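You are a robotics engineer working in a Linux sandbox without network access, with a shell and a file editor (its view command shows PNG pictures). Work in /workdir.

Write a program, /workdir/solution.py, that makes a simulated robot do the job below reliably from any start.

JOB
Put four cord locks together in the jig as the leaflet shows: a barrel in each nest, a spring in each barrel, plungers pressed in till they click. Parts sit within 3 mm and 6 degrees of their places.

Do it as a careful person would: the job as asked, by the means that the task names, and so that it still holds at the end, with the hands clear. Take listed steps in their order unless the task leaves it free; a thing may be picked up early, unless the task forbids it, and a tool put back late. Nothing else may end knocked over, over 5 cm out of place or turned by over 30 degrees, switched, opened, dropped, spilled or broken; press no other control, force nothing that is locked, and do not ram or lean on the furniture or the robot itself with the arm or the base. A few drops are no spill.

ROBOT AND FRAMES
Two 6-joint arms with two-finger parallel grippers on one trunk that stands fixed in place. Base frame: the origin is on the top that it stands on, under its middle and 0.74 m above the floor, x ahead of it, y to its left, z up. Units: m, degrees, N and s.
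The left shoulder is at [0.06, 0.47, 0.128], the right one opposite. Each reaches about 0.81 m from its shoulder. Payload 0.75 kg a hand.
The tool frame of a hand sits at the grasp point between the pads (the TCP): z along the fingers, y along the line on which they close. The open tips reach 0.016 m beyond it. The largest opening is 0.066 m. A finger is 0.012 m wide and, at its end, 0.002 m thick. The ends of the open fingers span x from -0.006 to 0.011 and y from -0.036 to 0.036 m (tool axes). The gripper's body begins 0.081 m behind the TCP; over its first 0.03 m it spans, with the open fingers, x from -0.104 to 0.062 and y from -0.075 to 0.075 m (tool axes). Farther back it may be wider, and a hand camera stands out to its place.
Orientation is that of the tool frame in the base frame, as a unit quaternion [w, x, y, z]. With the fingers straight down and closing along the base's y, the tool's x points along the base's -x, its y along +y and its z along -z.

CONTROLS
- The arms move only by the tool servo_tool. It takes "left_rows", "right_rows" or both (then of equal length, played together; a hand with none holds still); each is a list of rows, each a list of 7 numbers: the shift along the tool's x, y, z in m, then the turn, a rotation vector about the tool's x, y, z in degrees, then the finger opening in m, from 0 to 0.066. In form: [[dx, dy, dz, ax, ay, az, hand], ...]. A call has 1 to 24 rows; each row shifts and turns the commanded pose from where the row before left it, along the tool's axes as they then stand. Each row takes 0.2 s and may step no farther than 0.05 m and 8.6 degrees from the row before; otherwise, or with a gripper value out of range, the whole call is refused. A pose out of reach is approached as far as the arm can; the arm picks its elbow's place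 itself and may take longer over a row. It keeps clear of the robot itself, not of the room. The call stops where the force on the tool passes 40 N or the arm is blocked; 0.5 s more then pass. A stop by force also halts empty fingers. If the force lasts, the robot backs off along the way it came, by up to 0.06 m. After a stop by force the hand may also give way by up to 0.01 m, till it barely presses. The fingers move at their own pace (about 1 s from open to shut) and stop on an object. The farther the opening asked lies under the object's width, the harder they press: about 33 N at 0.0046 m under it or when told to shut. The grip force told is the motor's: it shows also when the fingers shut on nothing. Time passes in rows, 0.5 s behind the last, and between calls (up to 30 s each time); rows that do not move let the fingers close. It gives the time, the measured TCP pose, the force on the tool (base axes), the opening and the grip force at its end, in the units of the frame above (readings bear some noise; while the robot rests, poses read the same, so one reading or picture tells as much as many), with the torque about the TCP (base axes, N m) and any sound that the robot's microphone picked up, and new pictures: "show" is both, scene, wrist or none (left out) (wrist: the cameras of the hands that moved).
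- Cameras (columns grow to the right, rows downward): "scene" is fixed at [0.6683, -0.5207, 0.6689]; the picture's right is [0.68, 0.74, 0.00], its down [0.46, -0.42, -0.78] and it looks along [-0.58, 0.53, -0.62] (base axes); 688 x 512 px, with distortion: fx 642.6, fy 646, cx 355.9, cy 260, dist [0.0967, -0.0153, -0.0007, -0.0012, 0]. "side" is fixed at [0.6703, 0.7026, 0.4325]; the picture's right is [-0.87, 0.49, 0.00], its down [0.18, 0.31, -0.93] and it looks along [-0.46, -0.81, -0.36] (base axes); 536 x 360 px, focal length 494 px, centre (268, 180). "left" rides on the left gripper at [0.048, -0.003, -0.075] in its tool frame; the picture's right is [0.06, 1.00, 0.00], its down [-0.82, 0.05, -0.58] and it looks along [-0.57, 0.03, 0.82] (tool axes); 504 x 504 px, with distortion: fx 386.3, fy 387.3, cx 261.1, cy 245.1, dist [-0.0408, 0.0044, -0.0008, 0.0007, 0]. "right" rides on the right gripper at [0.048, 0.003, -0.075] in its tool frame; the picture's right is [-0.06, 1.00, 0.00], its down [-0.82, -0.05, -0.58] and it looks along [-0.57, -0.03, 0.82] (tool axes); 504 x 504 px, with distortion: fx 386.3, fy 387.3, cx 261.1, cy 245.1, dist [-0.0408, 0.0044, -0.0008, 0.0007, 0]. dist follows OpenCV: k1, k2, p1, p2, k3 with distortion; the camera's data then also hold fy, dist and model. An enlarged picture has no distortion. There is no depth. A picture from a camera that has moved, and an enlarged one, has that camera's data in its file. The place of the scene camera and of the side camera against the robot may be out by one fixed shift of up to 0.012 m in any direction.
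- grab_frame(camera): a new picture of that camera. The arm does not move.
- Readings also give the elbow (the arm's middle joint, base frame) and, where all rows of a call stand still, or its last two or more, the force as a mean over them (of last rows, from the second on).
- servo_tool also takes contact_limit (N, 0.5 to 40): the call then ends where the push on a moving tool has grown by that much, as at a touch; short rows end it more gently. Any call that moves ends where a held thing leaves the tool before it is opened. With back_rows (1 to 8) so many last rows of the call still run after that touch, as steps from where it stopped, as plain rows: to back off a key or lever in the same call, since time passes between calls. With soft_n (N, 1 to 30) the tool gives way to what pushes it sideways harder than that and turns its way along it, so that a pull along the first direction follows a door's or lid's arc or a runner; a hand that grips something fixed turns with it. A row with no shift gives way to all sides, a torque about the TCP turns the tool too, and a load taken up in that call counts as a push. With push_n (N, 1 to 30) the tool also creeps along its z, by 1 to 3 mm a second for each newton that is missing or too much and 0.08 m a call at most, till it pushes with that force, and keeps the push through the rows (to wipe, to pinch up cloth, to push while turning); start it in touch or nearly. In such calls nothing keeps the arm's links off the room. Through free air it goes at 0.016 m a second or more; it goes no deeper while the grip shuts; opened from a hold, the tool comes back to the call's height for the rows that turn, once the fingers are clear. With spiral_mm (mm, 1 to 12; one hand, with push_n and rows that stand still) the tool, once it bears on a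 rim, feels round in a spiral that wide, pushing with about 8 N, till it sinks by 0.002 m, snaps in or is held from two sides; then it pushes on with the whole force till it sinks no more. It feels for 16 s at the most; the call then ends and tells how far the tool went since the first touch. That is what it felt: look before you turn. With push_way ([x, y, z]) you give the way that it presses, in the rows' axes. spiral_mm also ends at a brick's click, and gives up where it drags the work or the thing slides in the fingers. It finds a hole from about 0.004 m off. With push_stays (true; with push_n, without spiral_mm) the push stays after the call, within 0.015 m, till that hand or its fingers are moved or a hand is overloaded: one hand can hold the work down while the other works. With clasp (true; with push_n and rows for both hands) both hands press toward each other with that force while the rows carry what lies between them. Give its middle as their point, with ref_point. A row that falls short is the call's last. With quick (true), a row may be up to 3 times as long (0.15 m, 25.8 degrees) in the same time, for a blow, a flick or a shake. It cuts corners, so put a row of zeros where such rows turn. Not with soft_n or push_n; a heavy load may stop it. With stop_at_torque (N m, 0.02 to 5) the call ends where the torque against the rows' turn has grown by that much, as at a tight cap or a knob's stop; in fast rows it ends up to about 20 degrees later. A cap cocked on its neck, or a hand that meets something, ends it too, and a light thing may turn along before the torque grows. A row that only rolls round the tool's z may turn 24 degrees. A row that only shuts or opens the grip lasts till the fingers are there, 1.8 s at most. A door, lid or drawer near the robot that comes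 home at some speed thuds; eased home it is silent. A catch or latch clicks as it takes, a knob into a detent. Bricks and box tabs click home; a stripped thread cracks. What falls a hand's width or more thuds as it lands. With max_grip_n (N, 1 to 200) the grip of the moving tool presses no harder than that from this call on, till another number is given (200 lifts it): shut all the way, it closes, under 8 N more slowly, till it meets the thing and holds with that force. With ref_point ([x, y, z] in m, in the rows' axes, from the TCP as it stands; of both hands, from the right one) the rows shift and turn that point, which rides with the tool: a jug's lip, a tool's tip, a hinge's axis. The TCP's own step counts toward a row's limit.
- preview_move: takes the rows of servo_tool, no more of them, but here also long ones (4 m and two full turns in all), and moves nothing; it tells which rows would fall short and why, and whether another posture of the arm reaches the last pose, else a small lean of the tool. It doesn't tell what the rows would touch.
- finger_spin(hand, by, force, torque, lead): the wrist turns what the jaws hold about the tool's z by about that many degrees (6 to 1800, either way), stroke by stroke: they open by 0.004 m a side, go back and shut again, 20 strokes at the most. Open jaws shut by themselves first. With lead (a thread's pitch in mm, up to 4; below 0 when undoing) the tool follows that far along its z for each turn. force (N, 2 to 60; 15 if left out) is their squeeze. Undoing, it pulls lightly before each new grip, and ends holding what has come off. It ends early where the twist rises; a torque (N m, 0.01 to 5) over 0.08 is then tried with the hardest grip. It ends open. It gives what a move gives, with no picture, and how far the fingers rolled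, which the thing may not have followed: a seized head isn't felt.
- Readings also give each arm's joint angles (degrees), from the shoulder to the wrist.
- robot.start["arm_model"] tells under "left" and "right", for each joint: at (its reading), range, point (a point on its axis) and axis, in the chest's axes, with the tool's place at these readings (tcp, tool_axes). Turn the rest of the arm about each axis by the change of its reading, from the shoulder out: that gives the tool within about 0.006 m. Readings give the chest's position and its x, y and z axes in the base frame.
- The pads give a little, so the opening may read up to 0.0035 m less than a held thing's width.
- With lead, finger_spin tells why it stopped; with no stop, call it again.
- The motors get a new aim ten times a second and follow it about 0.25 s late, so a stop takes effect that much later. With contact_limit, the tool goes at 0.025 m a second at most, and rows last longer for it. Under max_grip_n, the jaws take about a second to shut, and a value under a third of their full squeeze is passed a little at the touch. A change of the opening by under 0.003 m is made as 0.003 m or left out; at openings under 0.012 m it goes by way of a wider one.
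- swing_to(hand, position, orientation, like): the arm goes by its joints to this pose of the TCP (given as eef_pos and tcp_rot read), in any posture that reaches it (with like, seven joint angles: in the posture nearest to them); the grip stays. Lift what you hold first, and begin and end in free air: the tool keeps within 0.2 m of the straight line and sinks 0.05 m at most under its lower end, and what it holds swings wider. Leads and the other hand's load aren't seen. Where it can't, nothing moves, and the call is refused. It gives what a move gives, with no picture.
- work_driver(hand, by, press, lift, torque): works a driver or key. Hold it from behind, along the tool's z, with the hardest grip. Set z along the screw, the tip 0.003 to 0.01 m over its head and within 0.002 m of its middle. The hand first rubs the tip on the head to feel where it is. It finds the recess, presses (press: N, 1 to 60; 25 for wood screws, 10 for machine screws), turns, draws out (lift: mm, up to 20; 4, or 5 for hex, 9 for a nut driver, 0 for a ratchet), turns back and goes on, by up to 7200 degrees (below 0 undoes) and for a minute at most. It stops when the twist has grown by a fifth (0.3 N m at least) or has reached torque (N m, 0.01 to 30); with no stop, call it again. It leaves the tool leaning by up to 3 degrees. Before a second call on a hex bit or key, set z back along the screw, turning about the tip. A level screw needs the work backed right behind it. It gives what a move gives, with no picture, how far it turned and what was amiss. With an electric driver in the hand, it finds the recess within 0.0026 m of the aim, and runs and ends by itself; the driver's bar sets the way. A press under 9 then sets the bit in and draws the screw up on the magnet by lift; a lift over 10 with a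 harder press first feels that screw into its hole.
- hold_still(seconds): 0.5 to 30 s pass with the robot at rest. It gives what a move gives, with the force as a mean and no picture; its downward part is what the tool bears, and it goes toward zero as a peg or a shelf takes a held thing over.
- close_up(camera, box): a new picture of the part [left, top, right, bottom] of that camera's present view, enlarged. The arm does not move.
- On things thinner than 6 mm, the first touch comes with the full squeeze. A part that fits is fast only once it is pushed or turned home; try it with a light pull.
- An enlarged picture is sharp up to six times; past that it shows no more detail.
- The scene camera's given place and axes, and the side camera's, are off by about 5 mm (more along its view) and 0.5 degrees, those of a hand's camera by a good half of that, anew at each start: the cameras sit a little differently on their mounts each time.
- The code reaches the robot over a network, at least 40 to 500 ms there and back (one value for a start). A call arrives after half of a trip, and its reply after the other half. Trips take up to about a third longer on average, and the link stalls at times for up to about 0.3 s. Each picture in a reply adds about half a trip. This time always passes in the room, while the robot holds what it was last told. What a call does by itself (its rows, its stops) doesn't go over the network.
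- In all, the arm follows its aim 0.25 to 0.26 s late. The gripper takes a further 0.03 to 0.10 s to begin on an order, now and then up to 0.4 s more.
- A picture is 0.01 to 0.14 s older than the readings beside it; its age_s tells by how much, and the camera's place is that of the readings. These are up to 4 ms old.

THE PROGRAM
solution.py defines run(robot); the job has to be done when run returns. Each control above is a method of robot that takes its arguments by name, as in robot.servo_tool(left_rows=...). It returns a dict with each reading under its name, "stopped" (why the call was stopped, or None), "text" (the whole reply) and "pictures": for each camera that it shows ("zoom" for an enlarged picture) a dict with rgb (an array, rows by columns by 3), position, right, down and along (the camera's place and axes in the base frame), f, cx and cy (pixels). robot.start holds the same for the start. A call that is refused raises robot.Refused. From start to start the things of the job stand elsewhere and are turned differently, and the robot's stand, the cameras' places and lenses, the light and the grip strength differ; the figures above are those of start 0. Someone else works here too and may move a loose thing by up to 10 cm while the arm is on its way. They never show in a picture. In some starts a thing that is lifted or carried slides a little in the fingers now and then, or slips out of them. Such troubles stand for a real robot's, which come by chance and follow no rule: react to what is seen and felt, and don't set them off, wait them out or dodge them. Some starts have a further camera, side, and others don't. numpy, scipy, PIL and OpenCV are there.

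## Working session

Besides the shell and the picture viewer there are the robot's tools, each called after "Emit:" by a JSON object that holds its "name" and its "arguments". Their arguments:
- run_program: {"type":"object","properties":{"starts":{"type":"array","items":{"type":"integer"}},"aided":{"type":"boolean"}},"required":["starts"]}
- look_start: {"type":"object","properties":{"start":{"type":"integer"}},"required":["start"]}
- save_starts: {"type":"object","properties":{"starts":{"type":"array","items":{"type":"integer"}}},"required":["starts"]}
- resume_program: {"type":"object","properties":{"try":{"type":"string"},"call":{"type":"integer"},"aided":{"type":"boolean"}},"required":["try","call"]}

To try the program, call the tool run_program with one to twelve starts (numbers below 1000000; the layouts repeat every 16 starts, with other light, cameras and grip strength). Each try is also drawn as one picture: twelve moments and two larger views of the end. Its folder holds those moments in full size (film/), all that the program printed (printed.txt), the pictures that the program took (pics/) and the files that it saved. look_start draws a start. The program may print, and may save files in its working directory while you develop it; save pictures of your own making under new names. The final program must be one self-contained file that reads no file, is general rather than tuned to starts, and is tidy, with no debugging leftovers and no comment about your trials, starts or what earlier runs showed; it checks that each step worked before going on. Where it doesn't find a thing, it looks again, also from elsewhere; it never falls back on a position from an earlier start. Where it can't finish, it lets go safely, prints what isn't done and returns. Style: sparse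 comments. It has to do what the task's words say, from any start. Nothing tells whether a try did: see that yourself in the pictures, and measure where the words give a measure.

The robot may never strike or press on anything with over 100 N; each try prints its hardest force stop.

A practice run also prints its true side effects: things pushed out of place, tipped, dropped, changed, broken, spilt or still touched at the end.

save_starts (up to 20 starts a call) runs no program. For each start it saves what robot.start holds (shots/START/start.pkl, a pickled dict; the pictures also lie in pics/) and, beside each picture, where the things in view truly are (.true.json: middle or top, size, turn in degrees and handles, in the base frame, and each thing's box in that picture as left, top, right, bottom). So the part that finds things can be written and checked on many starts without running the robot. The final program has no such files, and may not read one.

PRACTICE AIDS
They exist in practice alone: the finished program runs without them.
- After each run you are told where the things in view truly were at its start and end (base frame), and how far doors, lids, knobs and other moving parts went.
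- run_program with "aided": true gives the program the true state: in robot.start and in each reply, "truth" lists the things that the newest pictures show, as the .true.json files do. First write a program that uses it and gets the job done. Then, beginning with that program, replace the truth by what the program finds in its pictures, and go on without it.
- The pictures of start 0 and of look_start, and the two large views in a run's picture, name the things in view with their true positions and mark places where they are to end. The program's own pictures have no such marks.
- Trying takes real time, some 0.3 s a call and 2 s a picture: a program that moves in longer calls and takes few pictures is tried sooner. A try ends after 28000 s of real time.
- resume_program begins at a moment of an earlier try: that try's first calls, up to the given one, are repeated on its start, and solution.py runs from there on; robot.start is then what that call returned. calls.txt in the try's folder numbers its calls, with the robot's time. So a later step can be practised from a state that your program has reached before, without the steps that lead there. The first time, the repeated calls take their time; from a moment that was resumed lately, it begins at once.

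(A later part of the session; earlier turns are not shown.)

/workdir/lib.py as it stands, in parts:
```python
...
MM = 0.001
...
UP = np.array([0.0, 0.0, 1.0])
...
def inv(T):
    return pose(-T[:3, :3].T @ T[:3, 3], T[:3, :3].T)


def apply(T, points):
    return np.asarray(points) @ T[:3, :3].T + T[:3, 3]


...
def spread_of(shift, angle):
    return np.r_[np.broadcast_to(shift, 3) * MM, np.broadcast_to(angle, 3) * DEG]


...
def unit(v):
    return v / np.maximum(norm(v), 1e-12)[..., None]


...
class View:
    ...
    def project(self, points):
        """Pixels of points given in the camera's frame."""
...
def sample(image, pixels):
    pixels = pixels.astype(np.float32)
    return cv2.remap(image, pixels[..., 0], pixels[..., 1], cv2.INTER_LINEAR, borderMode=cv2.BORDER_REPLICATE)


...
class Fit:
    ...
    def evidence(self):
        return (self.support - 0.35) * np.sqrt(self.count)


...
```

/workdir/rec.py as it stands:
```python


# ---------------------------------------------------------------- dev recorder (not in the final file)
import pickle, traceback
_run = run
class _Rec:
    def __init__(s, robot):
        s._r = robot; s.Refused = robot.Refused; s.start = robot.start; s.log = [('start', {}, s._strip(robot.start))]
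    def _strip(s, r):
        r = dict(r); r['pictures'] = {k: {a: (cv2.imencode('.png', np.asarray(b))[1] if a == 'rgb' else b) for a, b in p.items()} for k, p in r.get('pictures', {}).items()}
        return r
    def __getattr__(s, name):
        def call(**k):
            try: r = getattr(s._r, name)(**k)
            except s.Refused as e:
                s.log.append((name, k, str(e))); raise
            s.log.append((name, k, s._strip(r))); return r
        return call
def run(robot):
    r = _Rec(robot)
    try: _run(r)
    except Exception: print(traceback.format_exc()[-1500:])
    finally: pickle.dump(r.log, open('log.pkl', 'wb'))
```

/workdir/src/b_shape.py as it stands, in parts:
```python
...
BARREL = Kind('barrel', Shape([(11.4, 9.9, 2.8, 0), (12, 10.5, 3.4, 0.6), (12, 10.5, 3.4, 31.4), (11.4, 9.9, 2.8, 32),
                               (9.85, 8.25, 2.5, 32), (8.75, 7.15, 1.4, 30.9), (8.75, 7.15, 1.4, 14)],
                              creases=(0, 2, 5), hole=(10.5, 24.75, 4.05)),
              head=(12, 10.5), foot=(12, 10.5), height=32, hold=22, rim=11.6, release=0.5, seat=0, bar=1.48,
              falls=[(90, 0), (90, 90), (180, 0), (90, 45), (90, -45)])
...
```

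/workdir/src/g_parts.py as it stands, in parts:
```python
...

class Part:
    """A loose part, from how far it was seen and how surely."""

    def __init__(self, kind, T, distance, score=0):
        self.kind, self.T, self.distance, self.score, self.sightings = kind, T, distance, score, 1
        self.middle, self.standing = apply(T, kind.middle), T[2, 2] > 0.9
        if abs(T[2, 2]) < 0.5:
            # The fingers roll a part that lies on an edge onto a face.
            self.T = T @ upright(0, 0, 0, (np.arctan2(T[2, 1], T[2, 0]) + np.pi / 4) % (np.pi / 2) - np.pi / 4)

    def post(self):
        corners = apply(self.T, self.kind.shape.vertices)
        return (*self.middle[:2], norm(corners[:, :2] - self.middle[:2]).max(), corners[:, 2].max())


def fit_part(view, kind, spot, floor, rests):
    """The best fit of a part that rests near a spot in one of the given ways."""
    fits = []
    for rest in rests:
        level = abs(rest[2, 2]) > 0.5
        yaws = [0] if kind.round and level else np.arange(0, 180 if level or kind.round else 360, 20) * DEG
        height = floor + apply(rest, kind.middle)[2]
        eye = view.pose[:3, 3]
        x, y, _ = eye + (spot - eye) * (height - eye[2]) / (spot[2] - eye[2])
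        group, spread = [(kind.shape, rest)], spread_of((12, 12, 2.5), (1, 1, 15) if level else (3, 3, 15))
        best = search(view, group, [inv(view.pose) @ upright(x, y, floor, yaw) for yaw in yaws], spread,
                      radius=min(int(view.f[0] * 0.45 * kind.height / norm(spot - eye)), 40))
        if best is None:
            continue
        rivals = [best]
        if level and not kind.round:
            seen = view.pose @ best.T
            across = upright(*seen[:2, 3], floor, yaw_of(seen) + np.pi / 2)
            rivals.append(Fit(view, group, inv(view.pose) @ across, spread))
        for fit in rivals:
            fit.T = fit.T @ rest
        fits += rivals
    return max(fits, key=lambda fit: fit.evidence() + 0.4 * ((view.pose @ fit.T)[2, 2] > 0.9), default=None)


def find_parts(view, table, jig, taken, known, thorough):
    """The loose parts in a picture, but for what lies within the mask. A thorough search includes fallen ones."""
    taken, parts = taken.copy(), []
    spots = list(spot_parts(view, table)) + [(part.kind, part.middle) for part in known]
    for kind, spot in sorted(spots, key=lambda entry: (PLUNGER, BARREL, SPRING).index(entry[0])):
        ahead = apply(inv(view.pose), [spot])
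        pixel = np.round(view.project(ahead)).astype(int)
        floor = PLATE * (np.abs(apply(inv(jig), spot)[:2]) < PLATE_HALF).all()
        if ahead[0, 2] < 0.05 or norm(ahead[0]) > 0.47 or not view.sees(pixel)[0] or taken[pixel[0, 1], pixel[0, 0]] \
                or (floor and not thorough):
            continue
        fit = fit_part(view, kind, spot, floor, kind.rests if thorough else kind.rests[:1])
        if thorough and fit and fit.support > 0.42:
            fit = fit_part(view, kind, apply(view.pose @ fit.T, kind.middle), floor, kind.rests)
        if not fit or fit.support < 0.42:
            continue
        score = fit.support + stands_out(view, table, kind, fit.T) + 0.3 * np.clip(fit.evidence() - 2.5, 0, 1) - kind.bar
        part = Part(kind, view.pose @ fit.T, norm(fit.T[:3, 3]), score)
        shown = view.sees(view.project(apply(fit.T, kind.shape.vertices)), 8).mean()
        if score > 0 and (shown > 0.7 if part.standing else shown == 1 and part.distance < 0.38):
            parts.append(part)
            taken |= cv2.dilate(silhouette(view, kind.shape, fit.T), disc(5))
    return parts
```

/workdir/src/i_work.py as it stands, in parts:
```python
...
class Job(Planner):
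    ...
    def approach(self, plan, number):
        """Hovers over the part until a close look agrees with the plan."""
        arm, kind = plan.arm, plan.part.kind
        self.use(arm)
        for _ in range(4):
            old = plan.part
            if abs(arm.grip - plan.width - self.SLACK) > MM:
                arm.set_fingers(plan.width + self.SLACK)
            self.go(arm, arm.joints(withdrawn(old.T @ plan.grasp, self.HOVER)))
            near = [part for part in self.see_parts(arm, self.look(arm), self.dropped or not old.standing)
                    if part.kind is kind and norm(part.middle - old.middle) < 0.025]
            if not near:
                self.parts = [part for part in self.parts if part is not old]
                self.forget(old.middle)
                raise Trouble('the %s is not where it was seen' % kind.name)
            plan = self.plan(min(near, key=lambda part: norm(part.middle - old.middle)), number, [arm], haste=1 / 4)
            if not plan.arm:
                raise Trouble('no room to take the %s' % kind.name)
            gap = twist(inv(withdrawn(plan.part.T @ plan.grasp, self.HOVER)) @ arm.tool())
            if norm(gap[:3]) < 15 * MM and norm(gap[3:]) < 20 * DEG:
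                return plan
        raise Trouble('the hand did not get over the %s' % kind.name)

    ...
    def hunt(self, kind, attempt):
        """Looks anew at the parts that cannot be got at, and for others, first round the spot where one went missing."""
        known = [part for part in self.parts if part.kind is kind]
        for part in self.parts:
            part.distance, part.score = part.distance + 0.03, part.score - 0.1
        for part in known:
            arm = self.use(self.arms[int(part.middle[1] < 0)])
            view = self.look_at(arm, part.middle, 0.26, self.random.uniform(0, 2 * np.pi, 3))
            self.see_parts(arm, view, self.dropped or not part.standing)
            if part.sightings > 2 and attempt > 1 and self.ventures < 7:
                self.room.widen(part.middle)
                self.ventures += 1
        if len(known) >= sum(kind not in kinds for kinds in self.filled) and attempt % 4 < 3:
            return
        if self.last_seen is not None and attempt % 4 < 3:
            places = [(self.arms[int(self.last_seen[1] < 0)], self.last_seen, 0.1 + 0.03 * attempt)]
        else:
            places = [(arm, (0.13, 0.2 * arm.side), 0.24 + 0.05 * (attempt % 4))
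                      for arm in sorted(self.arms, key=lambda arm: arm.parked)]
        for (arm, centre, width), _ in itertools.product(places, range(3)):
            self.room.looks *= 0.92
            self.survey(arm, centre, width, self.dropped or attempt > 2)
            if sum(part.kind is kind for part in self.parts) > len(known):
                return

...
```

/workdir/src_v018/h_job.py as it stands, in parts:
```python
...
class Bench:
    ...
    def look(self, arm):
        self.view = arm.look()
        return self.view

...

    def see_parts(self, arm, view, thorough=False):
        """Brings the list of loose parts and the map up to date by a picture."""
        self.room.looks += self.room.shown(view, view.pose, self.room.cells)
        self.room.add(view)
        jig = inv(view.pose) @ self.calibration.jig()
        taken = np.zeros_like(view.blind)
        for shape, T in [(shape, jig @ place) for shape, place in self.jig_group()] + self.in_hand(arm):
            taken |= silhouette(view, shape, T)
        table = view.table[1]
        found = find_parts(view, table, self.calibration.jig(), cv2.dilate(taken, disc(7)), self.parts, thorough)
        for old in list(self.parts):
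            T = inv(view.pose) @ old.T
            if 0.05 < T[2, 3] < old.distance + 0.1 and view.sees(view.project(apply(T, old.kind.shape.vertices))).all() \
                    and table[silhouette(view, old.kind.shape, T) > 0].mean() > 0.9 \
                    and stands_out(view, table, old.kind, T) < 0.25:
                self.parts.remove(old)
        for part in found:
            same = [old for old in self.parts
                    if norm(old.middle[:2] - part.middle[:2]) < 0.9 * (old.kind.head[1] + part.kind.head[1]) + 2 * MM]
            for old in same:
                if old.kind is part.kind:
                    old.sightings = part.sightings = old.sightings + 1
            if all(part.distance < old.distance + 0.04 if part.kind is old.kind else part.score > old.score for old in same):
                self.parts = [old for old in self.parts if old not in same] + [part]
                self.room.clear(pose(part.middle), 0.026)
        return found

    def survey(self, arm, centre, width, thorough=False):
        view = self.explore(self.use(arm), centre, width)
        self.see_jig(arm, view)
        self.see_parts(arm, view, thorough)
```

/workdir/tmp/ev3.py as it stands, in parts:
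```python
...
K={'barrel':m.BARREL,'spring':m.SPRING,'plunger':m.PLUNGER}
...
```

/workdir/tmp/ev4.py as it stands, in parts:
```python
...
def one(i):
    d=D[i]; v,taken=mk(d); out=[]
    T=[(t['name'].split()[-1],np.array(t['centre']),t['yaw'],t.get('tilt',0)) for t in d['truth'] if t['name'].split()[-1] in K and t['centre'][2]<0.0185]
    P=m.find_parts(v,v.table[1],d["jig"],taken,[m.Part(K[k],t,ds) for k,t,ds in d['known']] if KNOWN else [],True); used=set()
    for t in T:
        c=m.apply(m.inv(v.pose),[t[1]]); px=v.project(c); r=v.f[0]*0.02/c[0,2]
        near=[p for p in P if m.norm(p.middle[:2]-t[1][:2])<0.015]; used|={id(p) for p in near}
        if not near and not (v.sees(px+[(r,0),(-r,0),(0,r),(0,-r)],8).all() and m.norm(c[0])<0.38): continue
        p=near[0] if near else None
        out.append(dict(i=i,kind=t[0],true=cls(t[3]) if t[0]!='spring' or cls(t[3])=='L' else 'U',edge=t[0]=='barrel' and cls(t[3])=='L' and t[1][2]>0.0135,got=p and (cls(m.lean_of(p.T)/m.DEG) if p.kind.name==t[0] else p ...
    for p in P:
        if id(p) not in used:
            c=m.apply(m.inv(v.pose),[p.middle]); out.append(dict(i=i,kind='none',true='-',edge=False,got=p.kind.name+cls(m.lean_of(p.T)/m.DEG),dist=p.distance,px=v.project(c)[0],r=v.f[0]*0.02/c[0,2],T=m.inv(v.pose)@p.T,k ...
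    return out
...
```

```bash
cd /workdir && python3 - <<'EOF'
p='src/g_parts.py'; s=open(p).read()
s=s.replace('''class Part:
    """A loose part''','''def wrong_end(view, T):
    """Whether the end that a barrel would turn to the camera belies it: its foot is plain and its mouth is not."""
    eye = inv(T)[:3, 3]
    end = UP * BARREL.height * (eye[2] > 0)
    grid = np.array([(x, y, 0) for x in np.linspace(-10.2, 10.2, 15) for y in np.linspace(-8.7, 8.7, 13)]) * MM + end
    tone = sample(view.tone[..., 1], view.project(apply(T, grid)).reshape(15, 13, 2))
    steps = np.r_[np.abs(np.diff(tone[3:-3])).max(1), np.abs(np.diff(tone.T[3:-3])).max(1)]
    return abs(unit(eye - end)[2]) > 0.6 and (np.median(steps) > 0.27) != (eye[2] > 0)


class Part:
    """A loose part''')
s=s.replace("""            # The fingers roll a part that lies on an edge onto a face.""","""            # The fingers roll a part that lies aslant onto a face.""")
s=s.replace("spread_of((12, 12, 2.5), (1, 1, 15) if level else (3, 3, 15))","spread_of((12, 12, 2.5), (1, 1, 15) if level else (8, 8, 15))")
s=s.replace("""    return max(fits, key=lambda fit: fit.evidence() + 0.4 * ((view.pose @ fit.T)[2, 2] > 0.9), default=None)
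""","""    return max(fits, default=None, key=lambda fit: fit.evidence() + 0.4 * ((view.pose @ fit.T)[2, 2] > 0.9)
               - 3 * (kind is BARREL and len(rests) > 1 and wrong_end(view, fit.T)))
""")
s=s.replace('''def find_parts(view, table, jig, taken, known, thorough):
    """The loose parts in a picture, but for what lies within the mask. A thorough search includes fallen ones."""''','''def find_parts(view, table, jig, taken, known, fallen):
    """The loose parts in a picture, but for what lies within the mask. Those of one kind may have fallen over."""''')
s=s.replace("""        ahead = apply(inv(view.pose), [spot])
""","""        ahead, thorough = apply(inv(view.pose), [spot]), kind is fallen
""")
open(p,'w').write(s)

p='src/h_job.py'; s=open(p).read()
s=s.replace("def see_parts(self, arm, view, thorough=False):","def see_parts(self, arm, view, fallen=None):").replace("self.parts, thorough)","self.parts, fallen)")
s=s.replace("def survey(self, arm, centre, width, thorough=False):","def survey(self, arm, centre, width, fallen=None):").replace("self.see_parts(arm, view, thorough)","self.see_parts(arm, view, fallen)")
open(p,'w').write(s)
p='src/i_work.py'; s=open(p).read()
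s=s.replace("self.look(arm), self.dropped or not old.standing)","self.look(arm), (self.dropped or not old.standing) and kind)")
s=s.replace("self.see_parts(arm, view, self.dropped or not part.standing)","self.see_parts(arm, view, (self.dropped or not part.standing) and kind)")
s=s.replace("self.survey(arm, centre, width, self.dropped or attempt > 2)","self.survey(arm, centre, width, (self.dropped or attempt > 2) and kind)")
open(p,'w').write(s)
p='tmp/ev4.py'; s=open(p).read()
s=s.replace("if KNOWN else [],True)","if KNOWN else [],K[([t[0] for t in T if 45<t[3]<135]+['barrel'])[0]])")
open(p,'w').write(s)
EOF
./build.sh inj.py; timeout 578 ./py tmp/ev4.py 1
```

```text
1694 lib.py
238.29754877090454 172
('barrel', 'L', 'far', 'L') 29
('barrel', 'L', 'far', 'None') 1
('barrel', 'L', 'near', 'D') 2
('barrel', 'L', 'near', 'L') 37
('barrel', 'L', 'near', 'None') 2
('barrel', 'Le', 'far', 'L') 9
('barrel', 'Le', 'far', 'None') 7
('barrel', 'Le', 'near', 'L') 7
('barrel', 'Le', 'near', 'None') 3
('barrel', 'U', 'far', 'U') 4
('barrel', 'U', 'near', 'None') 1
('barrel', 'U', 'near', 'U') 13
('none', '-', 'far', 'barrelL') 1
('plunger', 'L', 'far', 'D') 1
('plunger', 'L', 'far', 'L') 3
('plunger', 'L', 'near', 'L') 14
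('plunger', 'U', 'far', 'U') 28
('plunger', 'U', 'near', 'U') 6
('spring', 'U', 'far', 'None') 3
('spring', 'U', 'far', 'U') 140
('spring', 'U', 'near', 'None') 10
('spring', 'U', 'near', 'U') 18
```

View /workdir/tmp/o.png

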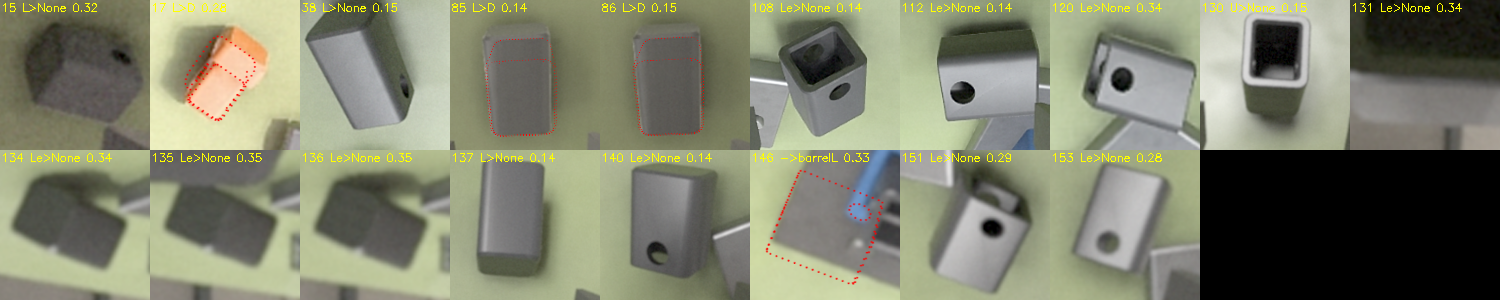

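```bash
cd /workdir && ls && wc -l src/*.py && cat build.sh
```

```text
__pycache__
an1.py
an2.py
build.sh
devlib.py
dv.py
errmodel.py
errs.py
fitfing.py
fitjig.py
fitparts.py
geo0.py
inj.py
lags.py
lib.py
mkdata.py
mont.py
pics
py
rec.py
rp.py
runs
shots
solution.py
src
src_v011
src_v015
src_v016
src_v018
start0
tmp
tri.py
tri2.py
  104 src/a_geom.py
  129 src/b_shape.py
  201 src/c_view.py
   36 src/d_kin.py
  260 src/e_arm.py
  120 src/f_room.py
  131 src/g_parts.py
  252 src/h_job.py
  461 src/i_work.py
 1694 total
#!/bin/bash
# ./build.sh        -> dev solution.py (with recorder and dev.py extras) and lib.py ; ./build.sh final -> clean solution.py
cat src/[a-z]_*.py > lib.py
if [ "$1" = final ]; then cp lib.py solution.py; else cat lib.py $1 rec.py > solution.py; fi
python3 -m py_compile solution.py && wc -l lib.py
```

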